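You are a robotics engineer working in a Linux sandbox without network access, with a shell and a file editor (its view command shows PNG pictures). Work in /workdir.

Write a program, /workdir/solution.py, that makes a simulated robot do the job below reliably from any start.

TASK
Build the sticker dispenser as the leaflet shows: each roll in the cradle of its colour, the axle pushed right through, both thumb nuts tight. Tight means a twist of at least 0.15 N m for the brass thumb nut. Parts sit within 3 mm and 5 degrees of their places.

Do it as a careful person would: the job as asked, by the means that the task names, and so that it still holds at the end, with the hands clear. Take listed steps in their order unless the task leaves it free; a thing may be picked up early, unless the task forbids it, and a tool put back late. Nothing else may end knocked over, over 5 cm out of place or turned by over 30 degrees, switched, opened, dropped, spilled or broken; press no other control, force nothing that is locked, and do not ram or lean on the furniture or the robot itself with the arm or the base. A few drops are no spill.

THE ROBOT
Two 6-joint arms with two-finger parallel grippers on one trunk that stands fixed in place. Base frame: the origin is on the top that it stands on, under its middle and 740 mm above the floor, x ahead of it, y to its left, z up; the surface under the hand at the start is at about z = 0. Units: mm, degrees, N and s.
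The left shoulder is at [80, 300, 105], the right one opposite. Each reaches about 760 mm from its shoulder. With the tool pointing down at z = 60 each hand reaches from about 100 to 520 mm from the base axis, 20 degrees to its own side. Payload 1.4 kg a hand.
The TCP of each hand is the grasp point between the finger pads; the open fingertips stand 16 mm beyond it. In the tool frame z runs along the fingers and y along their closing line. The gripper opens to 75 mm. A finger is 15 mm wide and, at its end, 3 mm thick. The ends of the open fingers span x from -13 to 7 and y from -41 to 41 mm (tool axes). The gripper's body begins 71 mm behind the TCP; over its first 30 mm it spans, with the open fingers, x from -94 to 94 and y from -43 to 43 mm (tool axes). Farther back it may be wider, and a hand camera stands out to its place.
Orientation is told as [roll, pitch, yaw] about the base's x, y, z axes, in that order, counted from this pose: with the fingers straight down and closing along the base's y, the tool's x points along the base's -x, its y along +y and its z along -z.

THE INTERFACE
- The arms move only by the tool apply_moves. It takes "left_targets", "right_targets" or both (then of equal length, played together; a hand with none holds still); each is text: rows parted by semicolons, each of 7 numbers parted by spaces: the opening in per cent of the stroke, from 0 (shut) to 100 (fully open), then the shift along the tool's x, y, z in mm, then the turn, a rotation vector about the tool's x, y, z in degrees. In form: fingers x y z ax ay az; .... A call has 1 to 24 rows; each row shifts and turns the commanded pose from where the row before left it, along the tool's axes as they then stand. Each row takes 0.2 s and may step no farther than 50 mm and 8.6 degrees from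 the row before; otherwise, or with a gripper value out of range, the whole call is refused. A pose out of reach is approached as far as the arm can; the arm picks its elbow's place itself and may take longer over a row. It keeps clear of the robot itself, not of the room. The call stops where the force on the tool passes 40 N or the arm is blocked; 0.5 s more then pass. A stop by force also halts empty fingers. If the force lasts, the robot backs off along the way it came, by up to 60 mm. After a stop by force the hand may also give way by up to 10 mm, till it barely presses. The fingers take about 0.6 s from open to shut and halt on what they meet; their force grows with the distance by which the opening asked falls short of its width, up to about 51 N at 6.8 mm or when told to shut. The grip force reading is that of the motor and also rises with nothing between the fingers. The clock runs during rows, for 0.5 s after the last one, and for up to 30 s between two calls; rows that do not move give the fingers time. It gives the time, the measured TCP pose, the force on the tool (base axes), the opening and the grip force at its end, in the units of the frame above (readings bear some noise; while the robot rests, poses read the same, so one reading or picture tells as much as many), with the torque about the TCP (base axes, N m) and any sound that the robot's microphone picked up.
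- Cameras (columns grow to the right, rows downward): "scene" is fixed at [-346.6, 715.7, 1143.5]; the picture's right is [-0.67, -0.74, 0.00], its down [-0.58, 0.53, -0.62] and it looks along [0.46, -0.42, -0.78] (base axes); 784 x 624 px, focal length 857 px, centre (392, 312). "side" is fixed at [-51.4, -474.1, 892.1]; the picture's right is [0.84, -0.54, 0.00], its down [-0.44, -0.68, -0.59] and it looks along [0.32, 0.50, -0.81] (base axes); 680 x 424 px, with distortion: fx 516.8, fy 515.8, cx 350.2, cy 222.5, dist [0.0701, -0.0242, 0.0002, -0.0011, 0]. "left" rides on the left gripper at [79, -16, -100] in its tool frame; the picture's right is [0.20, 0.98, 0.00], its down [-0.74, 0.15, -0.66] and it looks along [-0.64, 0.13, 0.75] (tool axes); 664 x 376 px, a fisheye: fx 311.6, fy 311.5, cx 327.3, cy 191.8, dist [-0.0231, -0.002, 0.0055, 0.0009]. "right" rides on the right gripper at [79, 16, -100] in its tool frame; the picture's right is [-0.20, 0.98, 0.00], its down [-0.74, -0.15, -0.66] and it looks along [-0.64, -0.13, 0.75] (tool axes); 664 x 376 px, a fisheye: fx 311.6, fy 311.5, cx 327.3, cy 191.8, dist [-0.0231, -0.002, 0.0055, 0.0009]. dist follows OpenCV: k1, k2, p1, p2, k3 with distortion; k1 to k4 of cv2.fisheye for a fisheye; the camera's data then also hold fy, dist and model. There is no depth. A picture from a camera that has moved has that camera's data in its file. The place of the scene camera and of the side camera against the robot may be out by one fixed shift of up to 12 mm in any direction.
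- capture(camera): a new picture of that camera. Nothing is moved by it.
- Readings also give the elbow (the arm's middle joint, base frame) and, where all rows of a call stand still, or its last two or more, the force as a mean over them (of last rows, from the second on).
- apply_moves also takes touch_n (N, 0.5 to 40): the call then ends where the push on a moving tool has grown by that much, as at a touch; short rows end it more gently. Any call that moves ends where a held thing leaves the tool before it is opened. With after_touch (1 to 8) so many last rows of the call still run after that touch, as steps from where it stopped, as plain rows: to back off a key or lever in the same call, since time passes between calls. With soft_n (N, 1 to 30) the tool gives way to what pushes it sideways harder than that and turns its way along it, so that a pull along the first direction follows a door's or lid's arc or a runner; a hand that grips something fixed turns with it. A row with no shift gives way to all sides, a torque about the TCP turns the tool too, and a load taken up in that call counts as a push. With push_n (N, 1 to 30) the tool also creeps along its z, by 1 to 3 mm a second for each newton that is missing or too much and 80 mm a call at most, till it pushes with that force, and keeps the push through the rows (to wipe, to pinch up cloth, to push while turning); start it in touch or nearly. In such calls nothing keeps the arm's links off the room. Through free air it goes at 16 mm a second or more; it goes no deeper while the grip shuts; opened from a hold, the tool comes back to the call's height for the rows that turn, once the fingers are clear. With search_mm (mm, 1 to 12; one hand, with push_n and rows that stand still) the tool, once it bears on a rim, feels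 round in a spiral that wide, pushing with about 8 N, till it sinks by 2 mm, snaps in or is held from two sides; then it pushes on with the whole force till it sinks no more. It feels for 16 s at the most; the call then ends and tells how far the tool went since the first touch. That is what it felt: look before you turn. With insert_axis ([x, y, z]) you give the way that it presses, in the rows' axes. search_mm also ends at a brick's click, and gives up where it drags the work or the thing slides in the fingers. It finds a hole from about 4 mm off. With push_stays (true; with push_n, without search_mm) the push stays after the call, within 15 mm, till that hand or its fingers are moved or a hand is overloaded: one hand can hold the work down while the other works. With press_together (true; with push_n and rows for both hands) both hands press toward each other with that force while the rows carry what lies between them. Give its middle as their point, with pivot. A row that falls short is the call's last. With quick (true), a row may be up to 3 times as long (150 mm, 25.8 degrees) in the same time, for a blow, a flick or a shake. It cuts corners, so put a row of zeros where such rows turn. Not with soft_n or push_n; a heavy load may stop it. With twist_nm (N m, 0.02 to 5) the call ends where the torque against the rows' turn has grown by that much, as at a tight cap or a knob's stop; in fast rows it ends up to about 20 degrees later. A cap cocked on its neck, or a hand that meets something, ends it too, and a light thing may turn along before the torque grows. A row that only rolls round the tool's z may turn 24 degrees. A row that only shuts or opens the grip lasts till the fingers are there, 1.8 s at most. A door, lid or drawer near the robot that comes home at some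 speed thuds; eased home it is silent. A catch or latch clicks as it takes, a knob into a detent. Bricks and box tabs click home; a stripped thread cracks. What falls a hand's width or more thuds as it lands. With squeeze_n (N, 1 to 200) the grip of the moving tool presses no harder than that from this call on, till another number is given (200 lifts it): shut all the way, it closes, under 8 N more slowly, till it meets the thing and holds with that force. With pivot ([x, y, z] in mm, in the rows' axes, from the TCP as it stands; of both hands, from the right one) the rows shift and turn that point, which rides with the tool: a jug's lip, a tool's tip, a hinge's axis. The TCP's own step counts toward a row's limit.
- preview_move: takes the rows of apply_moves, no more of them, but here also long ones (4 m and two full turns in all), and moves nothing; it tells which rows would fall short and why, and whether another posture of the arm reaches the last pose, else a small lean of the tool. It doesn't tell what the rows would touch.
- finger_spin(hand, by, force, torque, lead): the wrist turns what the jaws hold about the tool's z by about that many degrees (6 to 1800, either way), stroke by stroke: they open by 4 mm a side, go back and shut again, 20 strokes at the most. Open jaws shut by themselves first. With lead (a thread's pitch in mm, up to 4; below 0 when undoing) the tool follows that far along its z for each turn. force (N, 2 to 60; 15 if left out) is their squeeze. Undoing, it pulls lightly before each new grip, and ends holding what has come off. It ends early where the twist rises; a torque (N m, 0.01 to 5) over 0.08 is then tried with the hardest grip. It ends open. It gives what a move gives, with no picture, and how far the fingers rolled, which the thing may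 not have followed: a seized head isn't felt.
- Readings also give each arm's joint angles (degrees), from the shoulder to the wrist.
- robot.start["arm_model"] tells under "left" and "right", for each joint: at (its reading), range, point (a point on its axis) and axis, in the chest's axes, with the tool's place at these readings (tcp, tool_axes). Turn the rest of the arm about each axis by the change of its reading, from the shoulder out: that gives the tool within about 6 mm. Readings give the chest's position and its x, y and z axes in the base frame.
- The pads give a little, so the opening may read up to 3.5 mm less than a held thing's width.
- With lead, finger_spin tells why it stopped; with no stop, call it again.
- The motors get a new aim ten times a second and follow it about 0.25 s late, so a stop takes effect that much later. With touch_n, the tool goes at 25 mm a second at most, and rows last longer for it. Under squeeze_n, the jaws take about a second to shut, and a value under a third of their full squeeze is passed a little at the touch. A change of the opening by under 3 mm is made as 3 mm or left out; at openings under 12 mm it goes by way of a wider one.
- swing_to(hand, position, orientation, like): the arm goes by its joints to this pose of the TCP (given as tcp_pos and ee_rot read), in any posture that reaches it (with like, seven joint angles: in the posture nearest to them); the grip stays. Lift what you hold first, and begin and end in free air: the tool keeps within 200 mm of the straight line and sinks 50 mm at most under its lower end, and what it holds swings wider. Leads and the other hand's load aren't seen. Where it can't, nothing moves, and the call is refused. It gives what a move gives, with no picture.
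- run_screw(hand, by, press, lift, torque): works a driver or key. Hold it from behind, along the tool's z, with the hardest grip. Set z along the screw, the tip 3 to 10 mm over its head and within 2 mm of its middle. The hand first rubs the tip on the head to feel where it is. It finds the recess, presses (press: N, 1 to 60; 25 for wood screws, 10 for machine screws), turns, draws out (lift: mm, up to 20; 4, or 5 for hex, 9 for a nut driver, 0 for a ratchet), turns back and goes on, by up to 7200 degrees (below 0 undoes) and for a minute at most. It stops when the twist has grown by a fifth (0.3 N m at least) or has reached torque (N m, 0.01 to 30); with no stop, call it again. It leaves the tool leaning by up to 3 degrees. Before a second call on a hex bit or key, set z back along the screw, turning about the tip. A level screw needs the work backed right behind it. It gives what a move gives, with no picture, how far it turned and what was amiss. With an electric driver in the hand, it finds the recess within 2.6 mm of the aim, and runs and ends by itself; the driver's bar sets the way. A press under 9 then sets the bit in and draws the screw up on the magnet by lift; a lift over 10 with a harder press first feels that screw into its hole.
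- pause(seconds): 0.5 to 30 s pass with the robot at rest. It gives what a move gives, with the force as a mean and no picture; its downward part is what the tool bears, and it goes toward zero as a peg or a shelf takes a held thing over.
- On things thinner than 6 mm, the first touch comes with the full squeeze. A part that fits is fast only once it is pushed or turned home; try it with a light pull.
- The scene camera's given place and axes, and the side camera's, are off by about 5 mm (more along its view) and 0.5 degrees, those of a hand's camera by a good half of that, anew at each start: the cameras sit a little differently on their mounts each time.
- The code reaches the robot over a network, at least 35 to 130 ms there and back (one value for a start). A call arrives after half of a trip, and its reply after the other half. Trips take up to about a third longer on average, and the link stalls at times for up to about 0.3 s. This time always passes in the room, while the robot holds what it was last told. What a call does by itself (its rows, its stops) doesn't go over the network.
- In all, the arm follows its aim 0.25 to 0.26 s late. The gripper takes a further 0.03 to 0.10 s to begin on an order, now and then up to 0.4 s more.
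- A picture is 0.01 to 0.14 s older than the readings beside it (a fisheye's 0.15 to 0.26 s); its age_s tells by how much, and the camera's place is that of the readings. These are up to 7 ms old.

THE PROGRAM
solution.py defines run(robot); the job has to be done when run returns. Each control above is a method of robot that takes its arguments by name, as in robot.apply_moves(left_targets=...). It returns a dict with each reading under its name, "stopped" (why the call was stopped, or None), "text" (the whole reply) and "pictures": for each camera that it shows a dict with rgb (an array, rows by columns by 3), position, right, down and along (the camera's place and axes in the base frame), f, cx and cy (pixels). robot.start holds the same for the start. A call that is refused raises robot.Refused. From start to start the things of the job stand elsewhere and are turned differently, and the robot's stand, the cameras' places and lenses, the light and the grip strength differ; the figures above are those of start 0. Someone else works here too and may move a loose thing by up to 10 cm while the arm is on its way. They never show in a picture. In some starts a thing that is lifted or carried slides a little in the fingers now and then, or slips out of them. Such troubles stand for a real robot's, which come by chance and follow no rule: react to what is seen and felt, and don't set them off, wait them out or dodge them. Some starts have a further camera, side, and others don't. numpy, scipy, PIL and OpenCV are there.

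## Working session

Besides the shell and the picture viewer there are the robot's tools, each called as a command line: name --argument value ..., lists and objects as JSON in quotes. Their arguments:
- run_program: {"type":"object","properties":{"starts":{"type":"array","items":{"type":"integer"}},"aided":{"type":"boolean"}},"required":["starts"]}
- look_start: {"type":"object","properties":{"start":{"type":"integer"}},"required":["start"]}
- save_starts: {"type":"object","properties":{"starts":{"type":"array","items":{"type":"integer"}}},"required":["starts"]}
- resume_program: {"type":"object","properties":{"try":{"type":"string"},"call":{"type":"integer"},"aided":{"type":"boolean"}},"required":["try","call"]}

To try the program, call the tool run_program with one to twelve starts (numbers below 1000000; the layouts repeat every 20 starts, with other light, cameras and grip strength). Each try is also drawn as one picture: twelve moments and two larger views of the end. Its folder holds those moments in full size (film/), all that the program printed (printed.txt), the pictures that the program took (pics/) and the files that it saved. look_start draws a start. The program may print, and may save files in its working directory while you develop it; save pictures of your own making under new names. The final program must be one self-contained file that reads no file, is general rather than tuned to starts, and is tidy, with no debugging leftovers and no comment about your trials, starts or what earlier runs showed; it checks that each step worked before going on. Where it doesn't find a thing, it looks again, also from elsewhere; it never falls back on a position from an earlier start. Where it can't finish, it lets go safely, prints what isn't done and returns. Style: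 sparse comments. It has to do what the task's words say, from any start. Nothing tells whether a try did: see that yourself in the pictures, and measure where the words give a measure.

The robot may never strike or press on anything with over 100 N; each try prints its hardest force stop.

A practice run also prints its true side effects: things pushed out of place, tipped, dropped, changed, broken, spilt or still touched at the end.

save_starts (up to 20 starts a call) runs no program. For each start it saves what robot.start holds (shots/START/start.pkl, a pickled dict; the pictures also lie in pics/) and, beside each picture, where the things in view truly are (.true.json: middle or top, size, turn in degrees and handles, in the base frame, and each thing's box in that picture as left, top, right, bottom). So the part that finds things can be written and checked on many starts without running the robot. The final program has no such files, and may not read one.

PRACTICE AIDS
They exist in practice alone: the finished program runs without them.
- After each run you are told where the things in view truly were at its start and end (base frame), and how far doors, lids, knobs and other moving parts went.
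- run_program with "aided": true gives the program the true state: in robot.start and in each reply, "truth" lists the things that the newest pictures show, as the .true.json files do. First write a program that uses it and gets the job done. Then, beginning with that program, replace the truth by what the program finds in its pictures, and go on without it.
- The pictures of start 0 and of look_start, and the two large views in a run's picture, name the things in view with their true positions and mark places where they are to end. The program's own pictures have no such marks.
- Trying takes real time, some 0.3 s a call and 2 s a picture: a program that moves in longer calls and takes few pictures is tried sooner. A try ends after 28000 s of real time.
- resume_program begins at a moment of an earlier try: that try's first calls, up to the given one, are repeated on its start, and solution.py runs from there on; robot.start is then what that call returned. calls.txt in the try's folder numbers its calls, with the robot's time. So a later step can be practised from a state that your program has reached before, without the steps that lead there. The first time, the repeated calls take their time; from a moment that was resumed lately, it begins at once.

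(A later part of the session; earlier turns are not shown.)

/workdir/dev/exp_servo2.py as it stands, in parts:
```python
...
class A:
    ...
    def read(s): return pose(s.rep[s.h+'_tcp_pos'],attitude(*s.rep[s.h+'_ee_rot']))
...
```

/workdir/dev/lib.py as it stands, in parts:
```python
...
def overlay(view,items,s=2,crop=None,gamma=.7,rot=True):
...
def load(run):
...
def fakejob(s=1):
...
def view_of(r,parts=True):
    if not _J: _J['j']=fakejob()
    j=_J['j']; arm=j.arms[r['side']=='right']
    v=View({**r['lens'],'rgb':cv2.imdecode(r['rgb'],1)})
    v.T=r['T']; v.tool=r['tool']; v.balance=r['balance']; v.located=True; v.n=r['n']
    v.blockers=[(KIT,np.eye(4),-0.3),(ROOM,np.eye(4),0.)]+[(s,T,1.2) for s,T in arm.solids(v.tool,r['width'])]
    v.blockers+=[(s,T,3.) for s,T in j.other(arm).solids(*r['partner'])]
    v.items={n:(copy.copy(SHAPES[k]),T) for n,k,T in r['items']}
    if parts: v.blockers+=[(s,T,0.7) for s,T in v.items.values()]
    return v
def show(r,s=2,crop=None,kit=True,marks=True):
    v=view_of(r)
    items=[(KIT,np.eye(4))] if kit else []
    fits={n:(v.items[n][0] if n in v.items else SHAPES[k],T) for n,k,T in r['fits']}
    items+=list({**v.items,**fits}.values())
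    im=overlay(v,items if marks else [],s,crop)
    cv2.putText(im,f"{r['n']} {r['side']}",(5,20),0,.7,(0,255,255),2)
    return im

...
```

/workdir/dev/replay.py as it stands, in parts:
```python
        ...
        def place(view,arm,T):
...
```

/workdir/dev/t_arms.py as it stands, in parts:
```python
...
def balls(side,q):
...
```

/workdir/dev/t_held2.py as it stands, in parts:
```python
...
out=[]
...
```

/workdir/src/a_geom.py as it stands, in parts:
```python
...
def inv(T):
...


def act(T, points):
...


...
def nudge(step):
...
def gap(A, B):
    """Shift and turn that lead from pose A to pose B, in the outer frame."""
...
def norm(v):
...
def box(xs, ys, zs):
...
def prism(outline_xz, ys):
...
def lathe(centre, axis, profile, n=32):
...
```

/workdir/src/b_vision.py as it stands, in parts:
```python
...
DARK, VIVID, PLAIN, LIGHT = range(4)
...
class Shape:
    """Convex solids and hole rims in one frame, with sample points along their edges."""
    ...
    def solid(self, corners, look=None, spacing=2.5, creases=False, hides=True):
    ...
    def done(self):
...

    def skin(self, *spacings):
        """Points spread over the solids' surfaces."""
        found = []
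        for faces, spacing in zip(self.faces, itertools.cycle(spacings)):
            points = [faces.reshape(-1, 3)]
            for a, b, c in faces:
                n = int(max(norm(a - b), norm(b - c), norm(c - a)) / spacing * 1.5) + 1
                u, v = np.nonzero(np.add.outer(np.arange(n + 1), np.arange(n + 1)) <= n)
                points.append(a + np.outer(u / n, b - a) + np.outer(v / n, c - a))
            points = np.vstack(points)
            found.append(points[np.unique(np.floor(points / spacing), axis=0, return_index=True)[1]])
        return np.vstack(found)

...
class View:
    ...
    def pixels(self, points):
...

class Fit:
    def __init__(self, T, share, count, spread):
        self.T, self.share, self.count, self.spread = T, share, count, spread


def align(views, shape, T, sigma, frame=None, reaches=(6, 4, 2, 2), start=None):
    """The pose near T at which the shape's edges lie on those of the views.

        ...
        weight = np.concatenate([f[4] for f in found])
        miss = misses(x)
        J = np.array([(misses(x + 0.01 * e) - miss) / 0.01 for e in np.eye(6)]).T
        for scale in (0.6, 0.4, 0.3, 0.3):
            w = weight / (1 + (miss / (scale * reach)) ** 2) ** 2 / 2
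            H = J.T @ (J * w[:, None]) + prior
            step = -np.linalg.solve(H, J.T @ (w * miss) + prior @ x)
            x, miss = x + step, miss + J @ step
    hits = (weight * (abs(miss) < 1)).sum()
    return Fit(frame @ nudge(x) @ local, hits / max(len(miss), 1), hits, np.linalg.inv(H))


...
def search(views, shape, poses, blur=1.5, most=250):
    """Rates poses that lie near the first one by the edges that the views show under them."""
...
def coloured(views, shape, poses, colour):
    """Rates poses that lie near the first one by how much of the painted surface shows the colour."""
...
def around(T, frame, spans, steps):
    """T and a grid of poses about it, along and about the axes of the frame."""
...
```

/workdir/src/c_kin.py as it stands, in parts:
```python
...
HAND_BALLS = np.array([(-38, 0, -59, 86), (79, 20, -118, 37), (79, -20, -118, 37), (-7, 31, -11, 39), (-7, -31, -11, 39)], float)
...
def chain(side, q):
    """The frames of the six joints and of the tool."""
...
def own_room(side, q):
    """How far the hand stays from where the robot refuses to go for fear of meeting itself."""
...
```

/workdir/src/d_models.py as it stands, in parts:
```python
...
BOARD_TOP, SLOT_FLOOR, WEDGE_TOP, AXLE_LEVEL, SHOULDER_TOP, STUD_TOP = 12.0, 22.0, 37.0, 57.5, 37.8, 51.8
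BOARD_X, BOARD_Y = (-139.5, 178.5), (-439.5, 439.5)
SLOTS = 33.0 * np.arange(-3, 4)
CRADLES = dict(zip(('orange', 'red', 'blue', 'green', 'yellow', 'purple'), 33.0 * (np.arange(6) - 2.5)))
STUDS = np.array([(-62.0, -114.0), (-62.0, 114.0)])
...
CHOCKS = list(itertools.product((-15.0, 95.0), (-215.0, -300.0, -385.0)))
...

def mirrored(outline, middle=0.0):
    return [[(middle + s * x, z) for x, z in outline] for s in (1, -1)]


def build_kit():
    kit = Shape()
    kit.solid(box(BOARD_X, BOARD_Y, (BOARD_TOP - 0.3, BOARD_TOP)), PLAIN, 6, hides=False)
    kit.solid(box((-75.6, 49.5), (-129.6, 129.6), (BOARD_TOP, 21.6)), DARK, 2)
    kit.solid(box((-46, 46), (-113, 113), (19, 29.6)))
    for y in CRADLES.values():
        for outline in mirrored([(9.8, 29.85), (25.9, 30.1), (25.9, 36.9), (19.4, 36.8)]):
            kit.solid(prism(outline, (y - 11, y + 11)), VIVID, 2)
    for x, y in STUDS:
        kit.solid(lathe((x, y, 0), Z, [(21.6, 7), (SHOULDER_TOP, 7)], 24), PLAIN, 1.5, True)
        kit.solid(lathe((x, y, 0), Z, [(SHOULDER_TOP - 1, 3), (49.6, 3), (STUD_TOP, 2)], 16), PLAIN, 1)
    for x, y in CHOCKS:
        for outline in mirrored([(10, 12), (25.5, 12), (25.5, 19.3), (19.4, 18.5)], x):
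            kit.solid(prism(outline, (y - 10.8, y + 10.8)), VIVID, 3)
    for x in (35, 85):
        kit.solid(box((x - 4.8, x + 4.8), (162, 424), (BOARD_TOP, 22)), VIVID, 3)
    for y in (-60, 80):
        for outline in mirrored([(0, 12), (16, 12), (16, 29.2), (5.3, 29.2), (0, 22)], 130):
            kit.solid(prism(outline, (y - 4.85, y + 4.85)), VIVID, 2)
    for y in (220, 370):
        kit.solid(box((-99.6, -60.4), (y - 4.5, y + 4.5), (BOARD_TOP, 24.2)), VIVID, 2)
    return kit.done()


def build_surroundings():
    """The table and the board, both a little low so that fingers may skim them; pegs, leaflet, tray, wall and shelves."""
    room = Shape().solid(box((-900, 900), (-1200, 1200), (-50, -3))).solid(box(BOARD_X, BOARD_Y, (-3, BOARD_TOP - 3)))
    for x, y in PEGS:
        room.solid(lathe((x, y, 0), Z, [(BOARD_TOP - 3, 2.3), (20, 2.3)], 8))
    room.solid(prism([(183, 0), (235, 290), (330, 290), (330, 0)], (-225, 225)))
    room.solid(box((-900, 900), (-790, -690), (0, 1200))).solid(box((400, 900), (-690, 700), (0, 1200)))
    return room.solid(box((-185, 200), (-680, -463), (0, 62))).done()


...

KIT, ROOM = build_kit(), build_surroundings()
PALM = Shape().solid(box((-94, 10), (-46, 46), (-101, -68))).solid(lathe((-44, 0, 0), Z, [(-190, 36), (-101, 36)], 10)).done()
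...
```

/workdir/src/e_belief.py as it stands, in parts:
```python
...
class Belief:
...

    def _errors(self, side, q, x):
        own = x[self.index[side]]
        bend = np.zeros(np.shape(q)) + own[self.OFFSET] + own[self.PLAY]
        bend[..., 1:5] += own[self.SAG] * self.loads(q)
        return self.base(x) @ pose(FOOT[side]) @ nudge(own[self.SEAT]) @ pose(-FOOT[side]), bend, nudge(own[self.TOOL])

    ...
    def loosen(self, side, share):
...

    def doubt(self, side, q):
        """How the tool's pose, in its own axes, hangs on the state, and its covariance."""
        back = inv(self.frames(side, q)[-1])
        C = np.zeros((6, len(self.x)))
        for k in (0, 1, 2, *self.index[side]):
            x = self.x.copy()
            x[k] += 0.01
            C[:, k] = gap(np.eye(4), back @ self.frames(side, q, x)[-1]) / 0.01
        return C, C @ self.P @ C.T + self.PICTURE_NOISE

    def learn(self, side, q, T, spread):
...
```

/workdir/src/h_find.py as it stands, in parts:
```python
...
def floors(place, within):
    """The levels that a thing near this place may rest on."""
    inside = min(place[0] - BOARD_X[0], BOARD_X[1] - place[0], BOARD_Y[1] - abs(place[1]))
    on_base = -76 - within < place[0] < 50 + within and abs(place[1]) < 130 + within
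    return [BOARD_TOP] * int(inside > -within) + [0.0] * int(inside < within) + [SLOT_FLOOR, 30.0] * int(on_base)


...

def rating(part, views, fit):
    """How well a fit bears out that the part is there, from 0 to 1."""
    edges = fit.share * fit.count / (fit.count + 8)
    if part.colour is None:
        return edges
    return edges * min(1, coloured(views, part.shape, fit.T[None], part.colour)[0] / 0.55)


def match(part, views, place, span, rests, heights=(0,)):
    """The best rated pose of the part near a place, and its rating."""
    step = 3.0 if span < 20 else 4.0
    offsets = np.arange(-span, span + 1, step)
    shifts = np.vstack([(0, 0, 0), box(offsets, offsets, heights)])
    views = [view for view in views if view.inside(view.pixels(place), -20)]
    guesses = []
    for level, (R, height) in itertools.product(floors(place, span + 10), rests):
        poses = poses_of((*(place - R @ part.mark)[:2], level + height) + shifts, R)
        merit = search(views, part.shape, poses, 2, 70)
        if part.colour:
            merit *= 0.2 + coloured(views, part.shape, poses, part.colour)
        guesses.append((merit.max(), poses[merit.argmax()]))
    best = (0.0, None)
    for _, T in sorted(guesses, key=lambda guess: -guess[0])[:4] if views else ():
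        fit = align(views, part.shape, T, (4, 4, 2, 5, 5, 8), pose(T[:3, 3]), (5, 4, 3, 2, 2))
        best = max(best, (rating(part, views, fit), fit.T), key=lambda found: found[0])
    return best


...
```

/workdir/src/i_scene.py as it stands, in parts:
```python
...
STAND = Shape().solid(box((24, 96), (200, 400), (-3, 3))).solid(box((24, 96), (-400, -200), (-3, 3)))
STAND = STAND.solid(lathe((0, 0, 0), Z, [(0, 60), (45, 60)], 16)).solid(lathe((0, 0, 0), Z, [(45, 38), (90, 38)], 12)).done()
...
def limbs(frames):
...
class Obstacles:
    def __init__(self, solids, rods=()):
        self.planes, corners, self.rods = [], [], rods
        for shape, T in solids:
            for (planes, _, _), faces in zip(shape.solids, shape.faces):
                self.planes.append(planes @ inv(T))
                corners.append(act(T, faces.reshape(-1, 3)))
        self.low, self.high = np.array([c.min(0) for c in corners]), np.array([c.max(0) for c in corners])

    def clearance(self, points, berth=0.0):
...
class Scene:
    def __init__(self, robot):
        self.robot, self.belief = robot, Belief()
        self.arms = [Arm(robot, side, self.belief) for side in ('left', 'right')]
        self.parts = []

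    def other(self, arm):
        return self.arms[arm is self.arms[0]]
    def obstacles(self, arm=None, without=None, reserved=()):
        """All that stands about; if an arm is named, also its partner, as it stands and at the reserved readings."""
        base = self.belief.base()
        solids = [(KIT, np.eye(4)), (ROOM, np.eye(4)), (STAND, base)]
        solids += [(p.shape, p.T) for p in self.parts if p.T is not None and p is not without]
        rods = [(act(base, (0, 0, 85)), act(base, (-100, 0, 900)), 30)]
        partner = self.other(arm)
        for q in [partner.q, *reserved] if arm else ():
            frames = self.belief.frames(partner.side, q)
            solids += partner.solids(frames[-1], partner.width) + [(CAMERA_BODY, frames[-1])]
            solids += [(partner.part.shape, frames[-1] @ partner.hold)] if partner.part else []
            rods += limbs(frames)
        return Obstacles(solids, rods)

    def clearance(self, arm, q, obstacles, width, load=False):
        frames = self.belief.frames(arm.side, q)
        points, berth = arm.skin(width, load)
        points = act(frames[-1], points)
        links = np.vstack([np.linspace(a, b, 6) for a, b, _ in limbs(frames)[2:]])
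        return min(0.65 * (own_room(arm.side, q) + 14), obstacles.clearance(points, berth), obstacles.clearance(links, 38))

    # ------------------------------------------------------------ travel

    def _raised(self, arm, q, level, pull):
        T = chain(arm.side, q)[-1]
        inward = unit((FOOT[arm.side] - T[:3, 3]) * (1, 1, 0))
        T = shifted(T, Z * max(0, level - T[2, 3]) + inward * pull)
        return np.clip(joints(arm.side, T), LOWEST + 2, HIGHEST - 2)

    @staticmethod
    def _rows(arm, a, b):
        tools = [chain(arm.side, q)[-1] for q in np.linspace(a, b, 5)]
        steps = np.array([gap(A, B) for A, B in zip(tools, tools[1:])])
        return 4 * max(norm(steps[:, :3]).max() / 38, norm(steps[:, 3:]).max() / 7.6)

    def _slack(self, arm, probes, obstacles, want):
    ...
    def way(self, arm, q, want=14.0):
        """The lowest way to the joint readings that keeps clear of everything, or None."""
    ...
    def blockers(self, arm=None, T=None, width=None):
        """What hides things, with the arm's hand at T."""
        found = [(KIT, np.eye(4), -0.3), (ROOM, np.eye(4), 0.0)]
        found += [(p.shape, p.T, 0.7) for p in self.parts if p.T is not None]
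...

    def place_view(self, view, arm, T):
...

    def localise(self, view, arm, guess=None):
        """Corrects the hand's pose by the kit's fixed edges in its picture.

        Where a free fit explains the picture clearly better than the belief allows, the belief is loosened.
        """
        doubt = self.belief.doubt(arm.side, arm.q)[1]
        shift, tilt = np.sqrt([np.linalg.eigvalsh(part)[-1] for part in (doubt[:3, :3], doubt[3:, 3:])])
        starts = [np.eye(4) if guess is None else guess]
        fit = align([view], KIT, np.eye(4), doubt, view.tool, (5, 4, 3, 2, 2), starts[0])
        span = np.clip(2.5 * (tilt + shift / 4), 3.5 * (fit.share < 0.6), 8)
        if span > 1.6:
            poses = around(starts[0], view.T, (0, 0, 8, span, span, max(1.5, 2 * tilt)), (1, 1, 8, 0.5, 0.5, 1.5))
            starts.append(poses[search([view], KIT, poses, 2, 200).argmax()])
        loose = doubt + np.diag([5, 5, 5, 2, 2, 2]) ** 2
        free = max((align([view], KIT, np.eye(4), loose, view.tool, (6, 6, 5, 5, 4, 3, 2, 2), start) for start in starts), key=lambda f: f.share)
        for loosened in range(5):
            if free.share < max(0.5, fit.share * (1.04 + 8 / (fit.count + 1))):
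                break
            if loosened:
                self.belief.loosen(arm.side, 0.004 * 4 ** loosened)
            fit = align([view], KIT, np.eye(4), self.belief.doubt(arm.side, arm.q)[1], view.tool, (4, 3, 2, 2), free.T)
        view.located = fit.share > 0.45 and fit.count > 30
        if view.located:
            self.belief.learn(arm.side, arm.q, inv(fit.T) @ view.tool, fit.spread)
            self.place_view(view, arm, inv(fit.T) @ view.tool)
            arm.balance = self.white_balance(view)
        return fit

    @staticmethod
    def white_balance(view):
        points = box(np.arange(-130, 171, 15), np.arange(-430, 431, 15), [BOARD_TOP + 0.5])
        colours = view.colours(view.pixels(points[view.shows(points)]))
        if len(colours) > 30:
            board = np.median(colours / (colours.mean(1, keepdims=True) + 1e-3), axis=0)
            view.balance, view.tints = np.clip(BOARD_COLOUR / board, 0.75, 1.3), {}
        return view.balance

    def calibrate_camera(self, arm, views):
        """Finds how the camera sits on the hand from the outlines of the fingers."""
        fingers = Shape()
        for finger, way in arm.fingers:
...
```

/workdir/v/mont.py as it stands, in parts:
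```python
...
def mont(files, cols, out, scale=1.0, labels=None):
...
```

```bash
cd /workdir && cp -r src v/src_bak_016 && python - <<'E'
def sub(f, a, b, n=1):
    s=open('src/'+f).read()
    assert s.count(a)>=1, (f,a)
    if n==1: assert s.count(a)==1, (f,a,s.count(a))
    open('src/'+f,'w').write(s.replace(a,b))

# --- vision
sub('b_vision.py','''    def skin(self, *spacings):''','''    def beside(self, other, T):
        """The edges of this shape together with those of another at T."""
        both = Shape()
        both.points = np.vstack([self.points, act(T, other.points)])
        both.tangents, both.n1, both.n2 = (np.vstack([getattr(self, k), getattr(other, k) @ T[:3, :3].T]) for k in ('tangents', 'n1', 'n2'))
        both.look, both.mode = np.r_[self.look, other.look], np.r_[self.mode, other.mode]
        return both

    def skin(self, *spacings):''')
sub('b_vision.py','''class Fit:
    def __init__(self, T, share, count, spread):
        self.T, self.share, self.count, self.spread = T, share, count, spread
''','''class Fit:
    """A pose with its covariance, the count of edge points that the pictures bear out, and their lead over chance."""

    def __init__(self, T, count, shown, spread):
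        self.T, self.count, self.shown, self.spread = T, count, shown, spread
        self.share, self.lead = count / max(shown, 1), count - 0.45 * shown
''')
sub('b_vision.py','''    hits = (weight * (abs(miss) < 1)).sum()
    return Fit(frame @ nudge(x) @ local, hits / max(len(miss), 1), hits, np.linalg.inv(H))''',
'''    return Fit(frame @ nudge(x) @ local, (weight * (abs(miss) < 1)).sum(), len(miss), np.linalg.inv(H))''')

# --- models
s=open('src/d_models.py').read()
a=s.index('def build_kit():'); b=s.index('def build_surroundings')
s=s[:a]+'''def build_base():
    base = Shape().solid(box(BASE_X, BASE_Y, (BOARD_TOP, 21.6)), DARK, 2).solid(box((-46, 46), (-113, 113), (19, 29.6)))
    for y in CRADLES.values():
        for outline in mirrored([(9.8, 29.85), (25.9, 30.1), (25.9, 36.9), (19.4, 36.8)]):
            base.solid(prism(outline, (y - 11, y + 11)), VIVID, 2)
    for x, y in STUDS:
        base.solid(lathe((x, y, 0), Z, [(21.6, 7), (SHOULDER_TOP, 7)], 24), PLAIN, 1.5, True)
        base.solid(lathe((x, y, 0), Z, [(SHOULDER_TOP - 1, 3), (49.6, 3), (STUD_TOP, 2)], 16), PLAIN, 1)
    return base.done()


def build_board():
    board = Shape().solid(box(BOARD_X, BOARD_Y, (BOARD_TOP - 0.3, BOARD_TOP)), PLAIN, 6, hides=False)
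    for x, y in CHOCKS:
        for outline in mirrored([(10, 12), (25.5, 12), (25.5, 19.3), (19.4, 18.5)], x):
            board.solid(prism(outline, (y - 10.8, y + 10.8)), VIVID, 3)
    for x in (35, 85):
        board.solid(box((x - 4.8, x + 4.8), (162, 424), (BOARD_TOP, 22)), VIVID, 3)
    for y in (-60, 80):
        for outline in mirrored([(0, 12), (16, 12), (16, 29.2), (5.3, 29.2), (0, 22)], 130):
            board.solid(prism(outline, (y - 4.85, y + 4.85)), VIVID, 2)
    for y in (220, 370):
        board.solid(box((-99.6, -60.4), (y - 4.5, y + 4.5), (BOARD_TOP, 24.2)), VIVID, 2)
    return board.done()


'''+s[b:]
s=s.replace("KIT, ROOM = build_kit(), build_surroundings()","BASE, BOARD, ROOM = build_base(), build_board(), build_surroundings()")
s=s.replace("BOARD_X, BOARD_Y = (-139.5, 178.5), (-439.5, 439.5)\n","BOARD_X, BOARD_Y, BASE_X, BASE_Y = (-139.5, 178.5), (-439.5, 439.5), (-75.6, 49.5), (-129.6, 129.6)\n")
s=s.replace('''def mirrored(outline''','''def on_base(place, within=0.0):
    return BASE_X[0] - within < place[0] < BASE_X[1] + within and abs(place[1]) < BASE_Y[1] + within


def mirrored(outline''')
open('src/d_models.py','w').write(s)

sub('h_find.py','''    on_base = -76 - within < place[0] < 50 + within and abs(place[1]) < 130 + within
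''','')
sub('h_find.py','int(on_base)','int(on_base(place, within))')
sub('h_find.py','''def rating(part, views, fit):
    """How well a fit bears out that the part is there, from 0 to 1."""
    edges = fit.share * fit.count / (fit.count + 8)
    if part.colour is None:
        return edges
    return edges * min(1, coloured(views, part.shape, fit.T[None], part.colour)[0] / 0.55)


def match(part, views, place, span, rests, heights=(0,)):''','''def rating(part, views, fit, expected=False):
    """How well a fit bears out that the part is there, from 0 to 1. Where it is expected, a washed-out colour will do."""
    edges = fit.share * fit.count / (fit.count + 8)
    if part.colour is None:
        return edges
    colour = min(1, coloured(views, part.shape, fit.T[None], part.colour)[0] / 0.55)
    return edges * (0.75 + 0.25 * colour if expected or isinstance(part, Axle) else colour)


def match(part, views, place, span, rests, heights=(0,), expected=False):''')
sub('h_find.py','(rating(part, views, fit), fit.T)','(rating(part, views, fit, expected), fit.T)')

# --- kinematics
s=open('src/c_kin.py').read()
s+='''

def body(side, q):
    """Balls, as centre and radius, that stand for the hand and the links when the robot keeps its arms apart."""
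    frames = chain(side, q)
    links = np.vstack([np.linspace(*frames[k:k + 2, :3, 3], n) for k, n in ((1, 7), (2, 7), (3, 3))])
    return np.vstack([np.c_[act(frames[-1], HAND_BALLS[:, :3]), HAND_BALLS[:, 3]], np.c_[links, np.full(len(links), 38)]])
'''
open('src/c_kin.py','w').write(s)

# --- belief
sub('e_belief.py','''    def _errors(self, side, q, x):''','''    def reframe(self, change):
        self.kit = inv(change @ self.base()) @ self.base() @ self.kit

    def _errors(self, side, q, x):''')

# --- scene
sub('i_scene.py','''    def __init__(self, solids, rods=()):
        self.planes, corners, self.rods = [], [], rods''','''    def __init__(self, solids, rods=(), balls=None):
        self.planes, corners, self.rods, self.balls = [], [], rods, balls''')
sub('i_scene.py','''        self.parts = []

''','''        self.parts, self.board = [], np.eye(4)

''')
sub('i_scene.py','''[(KIT, np.eye(4)), (ROOM, np.eye(4)), (STAND, base)]''','''[(BASE, np.eye(4)), (BOARD, self.board), (ROOM, self.board), (STAND, base)]''')
sub('i_scene.py','''        partner = self.other(arm)
        for q in [partner.q, *reserved] if arm else ():
            frames''','''        if arm is None:
            return Obstacles(solids, rods)
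        partner = self.other(arm)
        for q in (partner.q, *reserved):
            frames''')
sub('i_scene.py','''            rods += limbs(frames)
        return Obstacles(solids, rods)''','''            rods += limbs(frames)
        return Obstacles(solids, rods, np.vstack([body(partner.side, q) for q in (partner.q, *reserved)]))''')
sub('i_scene.py','''        return min(0.65 * (own_room(arm.side, q) + 14), obstacles.clearance(points, berth), obstacles.clearance(links, 38))''',
'''        room = min(0.65 * (own_room(arm.side, q) + 14), obstacles.clearance(points, berth), obstacles.clearance(links, 38))
        if obstacles.balls is not None:
            own = body(arm.side, q)[:, None]
            room = min(room, (norm(own[..., :3] - obstacles.balls[:, :3]) - own[..., 3] - obstacles.balls[:, 3]).min() - 22)
        return room''')
sub('i_scene.py','''[(KIT, np.eye(4), -0.3), (ROOM, np.eye(4), 0.0)]''','''[(BASE, np.eye(4), -0.2), (BOARD, self.board, -0.2), (ROOM, self.board, 0.0)]''')
s=open('src/i_scene.py').read()
a=s.index('    def localise('); b=s.index('    @staticmethod\n    def white_balance')
s=s[:a]+'''    def localise(self, view, arm, guess=None):
        """Corrects the hand's pose by the edges of base and board in its picture.

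        Where a free fit explains the picture clearly better than the belief allows, the belief is loosened.
        """
        kit, doubt = BASE.beside(BOARD, self.board), self.belief.doubt(arm.side, arm.q)[1]
        shift, tilt = np.sqrt([np.linalg.eigvalsh(part)[-1] for part in (doubt[:3, :3], doubt[3:, 3:])])
        starts = [np.eye(4) if guess is None else guess]
        fit = align([view], kit, np.eye(4), doubt, view.tool, (5, 4, 3, 2, 2), starts[0])
        span = np.clip(2.5 * (tilt + shift / 4), 3.5 * (fit.share < 0.6), 8)
        if span > 1.6:
            poses = around(starts[0], view.T, (0, 0, 8, span, span, max(1.5, 2 * tilt)), (1, 1, 8, 0.5, 0.5, 1.5))
            starts.append(poses[search([view], kit, poses, 2, 200).argmax()])
        loose = doubt + np.diag([5, 5, 5, 2, 2, 2]) ** 2
        free = max((align([view], kit, np.eye(4), loose, view.tool, (6, 6, 5, 5, 4, 3, 2, 2), start) for start in starts), key=lambda f: f.share)
        if guess is None and self.follow_base(view, free):
            self.place_view(view, arm, arm.T)
            return self.localise(view, arm, np.eye(4))
        for loosened in range(5):
            if free.share < max(0.5, fit.share * (1.04 + 8 / (fit.count + 1))):
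                break
            if loosened:
                self.belief.loosen(arm.side, 0.004 * 4 ** loosened)
            fit = align([view], kit, np.eye(4), self.belief.doubt(arm.side, arm.q)[1], view.tool, (4, 3, 2, 2), free.T)
        view.located = fit.share > 0.45 and fit.count > 30
        if view.located:
            self.belief.learn(arm.side, arm.q, inv(fit.T) @ view.tool, fit.spread)
            self.place_view(view, arm, inv(fit.T) @ view.tool)
            arm.balance = self.white_balance(view)
        return fit

    def base_slip(self, view, joint):
        """The board's change of pose, seen from the base, where base and board fit the view clearly better apart; else None."""
        fits, loose, flat = [], (8, 8, 5, 2, 2, 4), [0, 1, 5]
        for shape, T in ((BASE, np.eye(4)), (BOARD, self.board)):
            fit = align([view], shape, joint.T @ T, loose, np.eye(4), (4, 3, 2, 2))
            if fit.shown < 70:
                return None
            if fit.share < 0.55:
                poses = around(joint.T @ T, joint.T, (16, 16, 0, 0, 0, 7), (2, 2, 1, 1, 1, 1))
                start = poses[search([view], shape, poses, 2, 150).argmax()]
                fit = max(fit, align([view], shape, start, loose, np.eye(4), (4, 3, 2, 2)), key=lambda f: f.share)
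            fits.append(fit)
        base, board = fits
        weights, step = np.linalg.inv(base.spread + board.spread)[flat], np.zeros(6)
        step[flat] = np.linalg.solve(weights[:, flat], weights @ gap(np.eye(4), inv(base.T) @ board.T @ inv(self.board)))
        both = align([view], BASE.beside(BOARD, nudge(step) @ self.board), base.T, loose, np.eye(4), (3, 2, 2))
        return nudge(step) if min(base.share, board.share) > 0.55 and both.lead > joint.lead + 12 + 0.04 * joint.shown else None

    def follow_base(self, view, joint):
        """If the base has slid, keeps the frame with it by shifting all else the other way."""
        change = self.base_slip(view, joint)
        if change is not None:
            self.board = change @ self.board
            self.belief.reframe(change)
            for part in self.parts:
                if part.T is not None and not on_base(part.T[:3, 3]):
                    part.T = part.last = change @ part.T
        return change is not None

'''+s[b:]
open('src/i_scene.py','w').write(s)
E
sed -i 's/^def rpy/KIT=BASE.beside(BOARD,np.eye(4))\ndef rpy/; s/v.blockers=\[(KIT,np.eye(4),-0.3),(ROOM,np.eye(4),0.)\]/v.board=r.get("board",np.eye(4)); v.blockers=[(BASE,np.eye(4),-0.2),(BOARD,v.board,-0.2),(ROOM,v.board,0.)]/; s/items=\[(KIT,np.eye(4))\] if kit/items=[(BASE.beside(BOARD,v.board),np.eye(4))] if kit/' dev/lib.py
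cat > dev/t_slip.py <<'E'
exec(open('/workdir/dev/lib.py').read())
for run in sys.argv[1:]:
    L=load(run); j=fakejob(); out=[]; t=time.time(); used=0
    for n,r in L.items():
        if n<4: continue
        v=view_of(r); v.blockers[1]=(BOARD,j.board,-0.2)
        free=align([v],BASE.beside(BOARD,j.board),np.eye(4),(5,5,5,2,2,2),v.tool,(6,6,5,5,4,3,2,2))
        c=j.base_slip(v,free)
        if c is not None:
            j.board=c@j.board; out.append(f'{n}:{gap(np.eye(4),j.board)[[0,1,5]].round(1)} {free.share:.2f}')
    print(run,len(L),f'{(time.time()-t)/len(L):.2f}s/pic',*out,flush=True)
E
export OMP_NUM_THREADS=1; python dev/t_slip.py 016_start22 016_start20 016_start36 018_start22 & python dev/t_slip.py 016_start26 016_start28 016_start35 014_start1; wait
```

```text
016_start22 198 0.21s/pic 60:[ 0.5  0.8 -0.3] 0.63 62:[ 0.6  0.8 -0. ] 0.67 64:[ 0.6  0.8 -0.1] 0.72 69:[ 0.6  0.8 -0.1] 0.71 75:[ 0.8  0.4 -0.1] 0.67 77:[0.7 0.5 0.1] 0.64 143:[-1.   0.6 -0.2] 0.64 168:[-0.2  0.1  0.1] 0.80 179:[-0.6  4.2  0.2] 0.65 180:[ 2.   4.6 -0.4] 0.67 197:[ 2.3  5.6 -0.1] 0.68
016_start26 214 0.21s/pic 65:[ 1.4 -1.2 -0.6] 0.67 68:[ 0.7  0.8 -0.1] 0.70 127:[-1.2  0.7 -0.2] 0.44 146:[-0.3  0.6  0.3] 0.82 159:[ 1.2  0.4 -0. ] 0.59 175:[2.  0.6 0.3] 0.63 186:[2.1 0.4 0.8] 0.66 189:[2.5 0.2 0.9] 0.62 194:[2.4 4.8 1.2] 0.65 203:[3.1 0.4 1.4] 0.56 211:[ 3.1 -0.5  2.2] 0.73 213:[4.9 0.2 1.8] 0.57 214:[4.4 4.3 2.1] 0.60
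016_start20 97 0.18s/pic
016_start28 97 0.27s/pic 55:[-1.4  4.8  0.3] 0.62 56:[ 0.9 -0.1  0.1] 0.63
016_start36 132 0.22s/pic 107:[ 0.8  0.3 -0.1] 0.70 121:[0.  0.2 0. ] 0.67
016_start35 108 0.22s/pic 60:[ 0.1  0.7 -0.1] 0.65 70:[ 0.5  0.6 -0. ] 0.68 73:[-0.1 -0.2  0.1] 0.75
018_start22 72 0.24s/pic 51:[ 3.2  1.2 -0.3] 0.55
014_start1 114 0.18s/pic 25:[-1.7 -1.1 -0.3] 0.59 26:[-1.  -0.3  0.1] 0.72 28:[-0.3  0.4 -0. ] 0.87
```

```bash
cd /workdir && cat > dev/ed.py <<'E'
def sub(f, a, b):
    s=open('/workdir/src/'+f).read()
    assert s.count(a)==1, (f,a,s.count(a))
    open('/workdir/src/'+f,'w').write(s.replace(a,b))
def between(f, a, b, new):
    s=open('/workdir/src/'+f).read()
    i=s.index(a); j=s.index(b,i) if b else len(s)
    open('/workdir/src/'+f,'w').write(s[:i]+new+s[j:])
E
python - <<'E'
exec(open('dev/ed.py').read())
between('i_scene.py',"        both = align([view], BASE.beside(BOARD, nudge(step)","    def follow_base",'''        if min(base.share, board.share) < 0.55 or norm(step * (1, 1, 0, 0, 0, 2)) < 1.2:
            return None
        kept, slid = (align([view], BASE.beside(BOARD, T @ self.board), base.T, loose, np.eye(4), (3, 2, 2)) for T in (np.eye(4), nudge(step)))
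        return step if slid.lead > max(kept.lead, joint.lead) + 12 + 0.04 * joint.shown else None

''')
between('i_scene.py',"    def follow_base","    @staticmethod\n    def white_balance",'''    def follow_base(self, view, joint):
        """If the base has slid, keeps the frame with it by shifting all else the other way."""
        step = self.base_slip(view, joint)
        if step is not None:
            self.board = nudge(step) @ self.board
            self.belief.unsettle(step)
            for part in self.parts:
                if part.T is not None and not on_base(part.T[:3, 3]):
                    part.T = part.last = nudge(step) @ part.T
        return step is not None

''')
sub('i_scene.py','''            self.place_view(view, arm, arm.T)
            return self.localise(view, arm, np.eye(4))''','''            self.place_view(view, arm, arm.T)
            return self.localise(view, arm, free.T)''')
sub('e_belief.py','''    def reframe(self, change):
        self.kit = inv(change @ self.base()) @ self.base() @ self.kit

''','')
sub('e_belief.py','''    def doubt(self''','''    def unsettle(self, step):
        self.P[:3, :3] += np.diag(step[[0, 1, 5]] ** 2 + (0.5, 0.5, 0.05))

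    def doubt(self''')
sub('i_scene.py',"The board's change of pose, seen from the base, where","The board's step, seen from the base, where")
E
sed -i 's/j.board=c@j.board/j.board=nudge(c)@j.board/' dev/t_slip.py
export OMP_NUM_THREADS=1; python dev/t_slip.py 016_start22 016_start20 016_start36 018_start22 & python dev/t_slip.py 016_start26 016_start28 016_start35 014_start1; wait
```

```text
016_start22 198 0.18s/pic 179:[-0.7  4.2  0.2] 0.66 180:[ 2.   4.6 -0.4] 0.67 197:[ 2.4  5.6 -0.1] 0.68
016_start26 214 0.18s/pic 158:[-1.1  4.7  0.7] 0.67 159:[1.1 0.4 0. ] 0.61 178:[1.9 0.4 0.5] 0.66 194:[2.3 4.7 1.2] 0.64 203:[3.1 0.4 1.4] 0.56 211:[ 3.1 -0.5  2.2] 0.73 213:[4.9 0.2 1.8] 0.57 214:[4.4 4.3 2.1] 0.60
016_start20 97 0.15s/pic
016_start28 97 0.22s/pic 55:[-1.4  4.8  0.3] 0.62 56:[ 0.9 -0.1  0.1] 0.63
016_start36 132 0.18s/pic
016_start35 108 0.19s/pic
018_start22 72 0.20s/pic 51:[ 3.2  1.2 -0.3] 0.55
014_start1 114 0.14s/pic 25:[-1.7 -1.1 -0.3] 0.59 26:[-1.  -0.3  0.1] 0.72 82:[-0.   0.3  0.2] 0.86
```

```bash
cd /workdir && python - <<'E'
exec(open('dev/lib.py').read())
a=show(load('016_start28')[55],1.5); b=show(load('016_start26')[158],1.5)
mont([a,b],1,'/workdir/v/m.png',1)
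E
```

```text
(no output)
```

View /workdir/v/m.png

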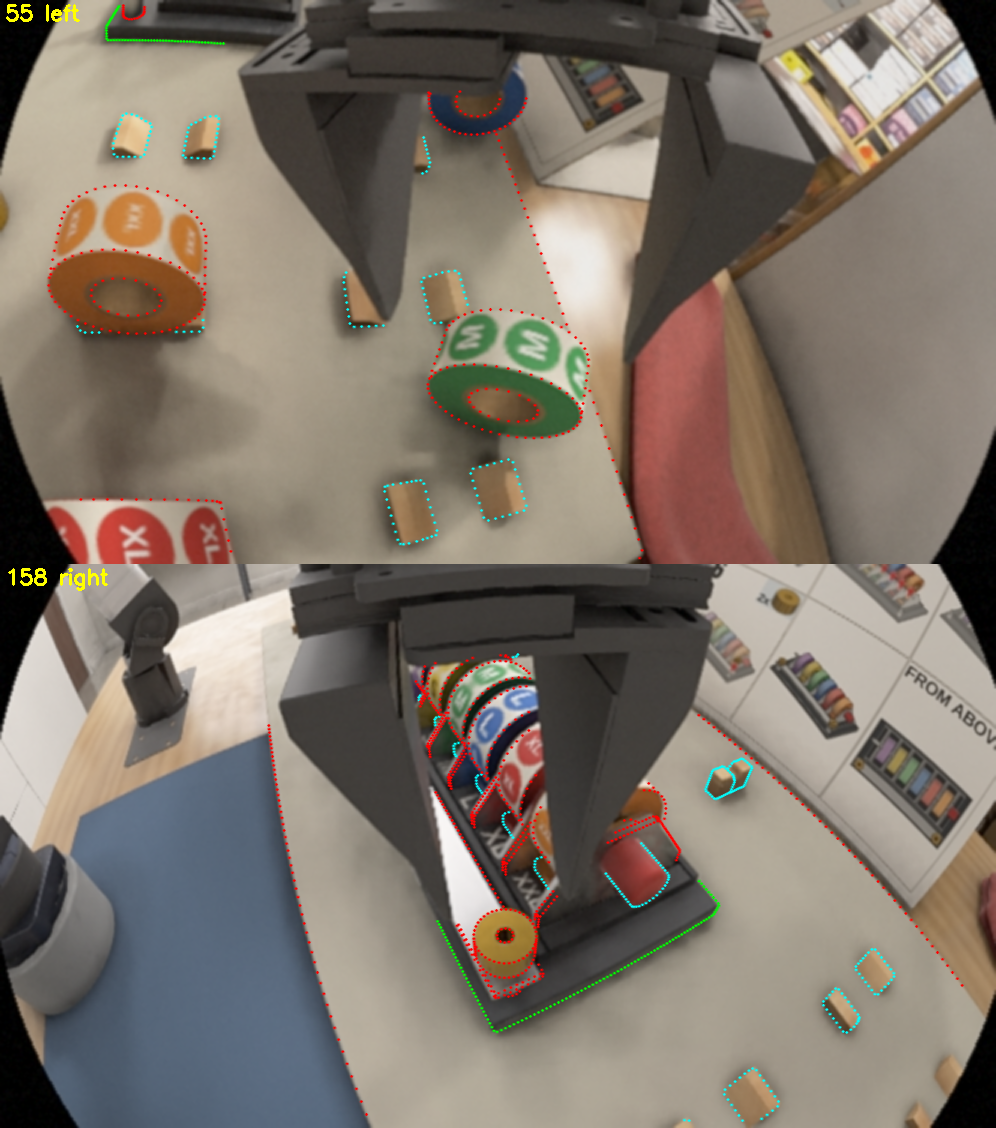

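```bash
cd /workdir && python - <<'E'
exec(open('dev/lib.py').read())
ims=[]
for run,n in (('016_start28',55),('016_start26',158),('016_start26',194),('016_start26',159)):
    r=load(run)[n]; v=view_of(r)
    c=v.pixels(np.array([-20,-125,15.])); 
    print(c, gap(np.eye(4),align([v],BASE,np.eye(4),(.1,.1,.1,.01,.01,.01)).T), align([v],BASE,np.eye(4),(.1,.1,.1,.01,.01,.01)).share, align([v],BOARD,np.eye(4),(.1,.1,.1,.01,.01,.01)).share)
    x0=np.clip(c[0]-70,0,524); y0=np.clip(c[1]-45,0,286)
    ims.append(overlay(v,[(KIT,np.eye(4))],4,(x0,y0,int(x0)+140,int(y0)+90)))
mont(ims,2,'/workdir/v/m.png',1)
E
```

```text
[536.53 353.12] [-0.01 -0.01 -0.01  0.   -0.   -0.  ] 0.4997403 0.70092505
[262.61 106.67] [-0.01 -0.01 -0.01  0.   -0.   -0.  ] 0.43800873 0.8063688
[256.65  84.49] [-0.01 -0.01 -0.01  0.    0.   -0.  ] 0.30866548 0.47083417
[260.23  87.18] [-0.02 -0.   -0.01  0.   -0.   -0.  ] 0.73064506 0.5918367
```

View /workdir/v/m.png

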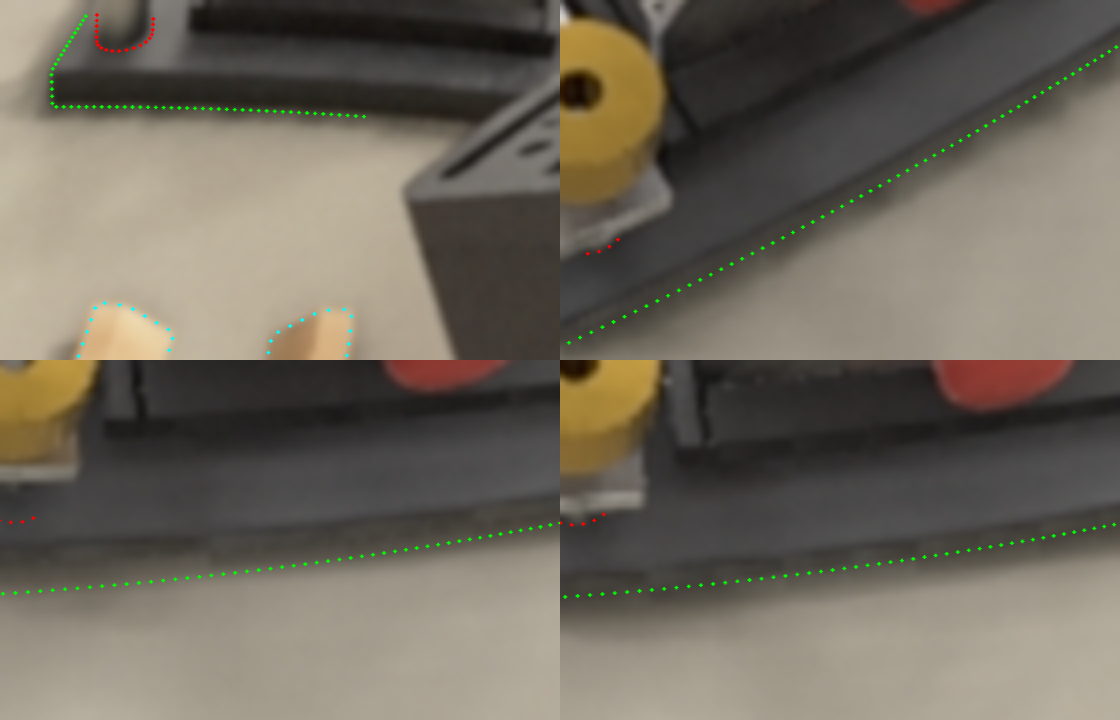

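```bash
cd /workdir && cat > dev/t_foot.py <<'E'
exec(open('/workdir/dev/lib.py').read())
B2=copy.copy(BASE); k=BASE.points[:,2]>BOARD_TOP+0.1
for a in ('points','tangents','n1','n2','look','mode'): setattr(B2,a,getattr(BASE,a)[k])
K2=B2.beside(BOARD,np.eye(4))
for run in sys.argv[1:]:
    L=load(run); D=[]
    for n,r in list(L.items())[3:150:2]:
        v=view_of(r)
        s=(1,1,1,.4,.4,.4)
        a=align([v],KIT,np.eye(4),s,v.tool,(4,3,2,2)); b=align([v],K2,np.eye(4),s,v.tool,(4,3,2,2))
        D.append([*gap(inv(a.T)@v.tool,inv(b.T)@v.tool)[:3],a.share,b.share,a.count,b.count,np.sqrt(np.trace(a.spread[:3,:3])),np.sqrt(np.trace(b.spread[:3,:3]))])
    D=np.array(D); print(run,'rms',np.sqrt((D[:,:3]**2).mean(0)),'max',abs(D[:,:3]).max(0),'mean',D.mean(0),'min count',D[:,5:7].min(0),'max spread',D[:,7:].max(0))
E
export OMP_NUM_THREADS=1; python dev/t_foot.py 016_start22 016_start20 016_start36 & python dev/t_foot.py 016_start26 016_start28 016_start35 ; wait
```

```text
016_start26 rms [0.08 0.08 0.07] max [0.34 0.67 0.34] mean [  0.01  -0.01   0.02   0.69   0.69 466.73 431.6    0.37   0.38] min count [187.39 187.39] max spread [0.76 0.76]
016_start28 rms [0.02 0.04 0.03] max [0.08 0.16 0.13] mean [  0.    -0.01   0.01   0.68   0.68 535.49 513.86   0.36   0.37] min count [158.31 158.31] max spread [0.73 0.75]
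016_start35 rms [0.13 0.06 0.06] max [0.52 0.25 0.21] mean [ -0.04   0.     0.     0.67   0.68 550.69 518.47   0.36   0.39] min count [166.12 166.12] max spread [0.74 0.74]
016_start22 rms [0.12 0.03 0.11] max [0.49 0.15 0.5 ] mean [  0.04  -0.01   0.03   0.72   0.73 474.91 457.27   0.37   0.37] min count [156.83 100.58] max spread [0.89 0.89]
016_start20 rms [0.08 0.04 0.04] max [0.34 0.24 0.11] mean [ -0.02   0.     0.     0.8    0.8  640.77 603.24   0.34   0.35] min count [221. 221.] max spread [0.61 0.64]
016_start36 rms [0.03 0.03 0.03] max [0.12 0.23 0.18] mean [ -0.    -0.    -0.     0.74   0.74 519.15 507.83   0.33   0.34] min count [155.96 155.96] max spread [0.65 0.65]
```

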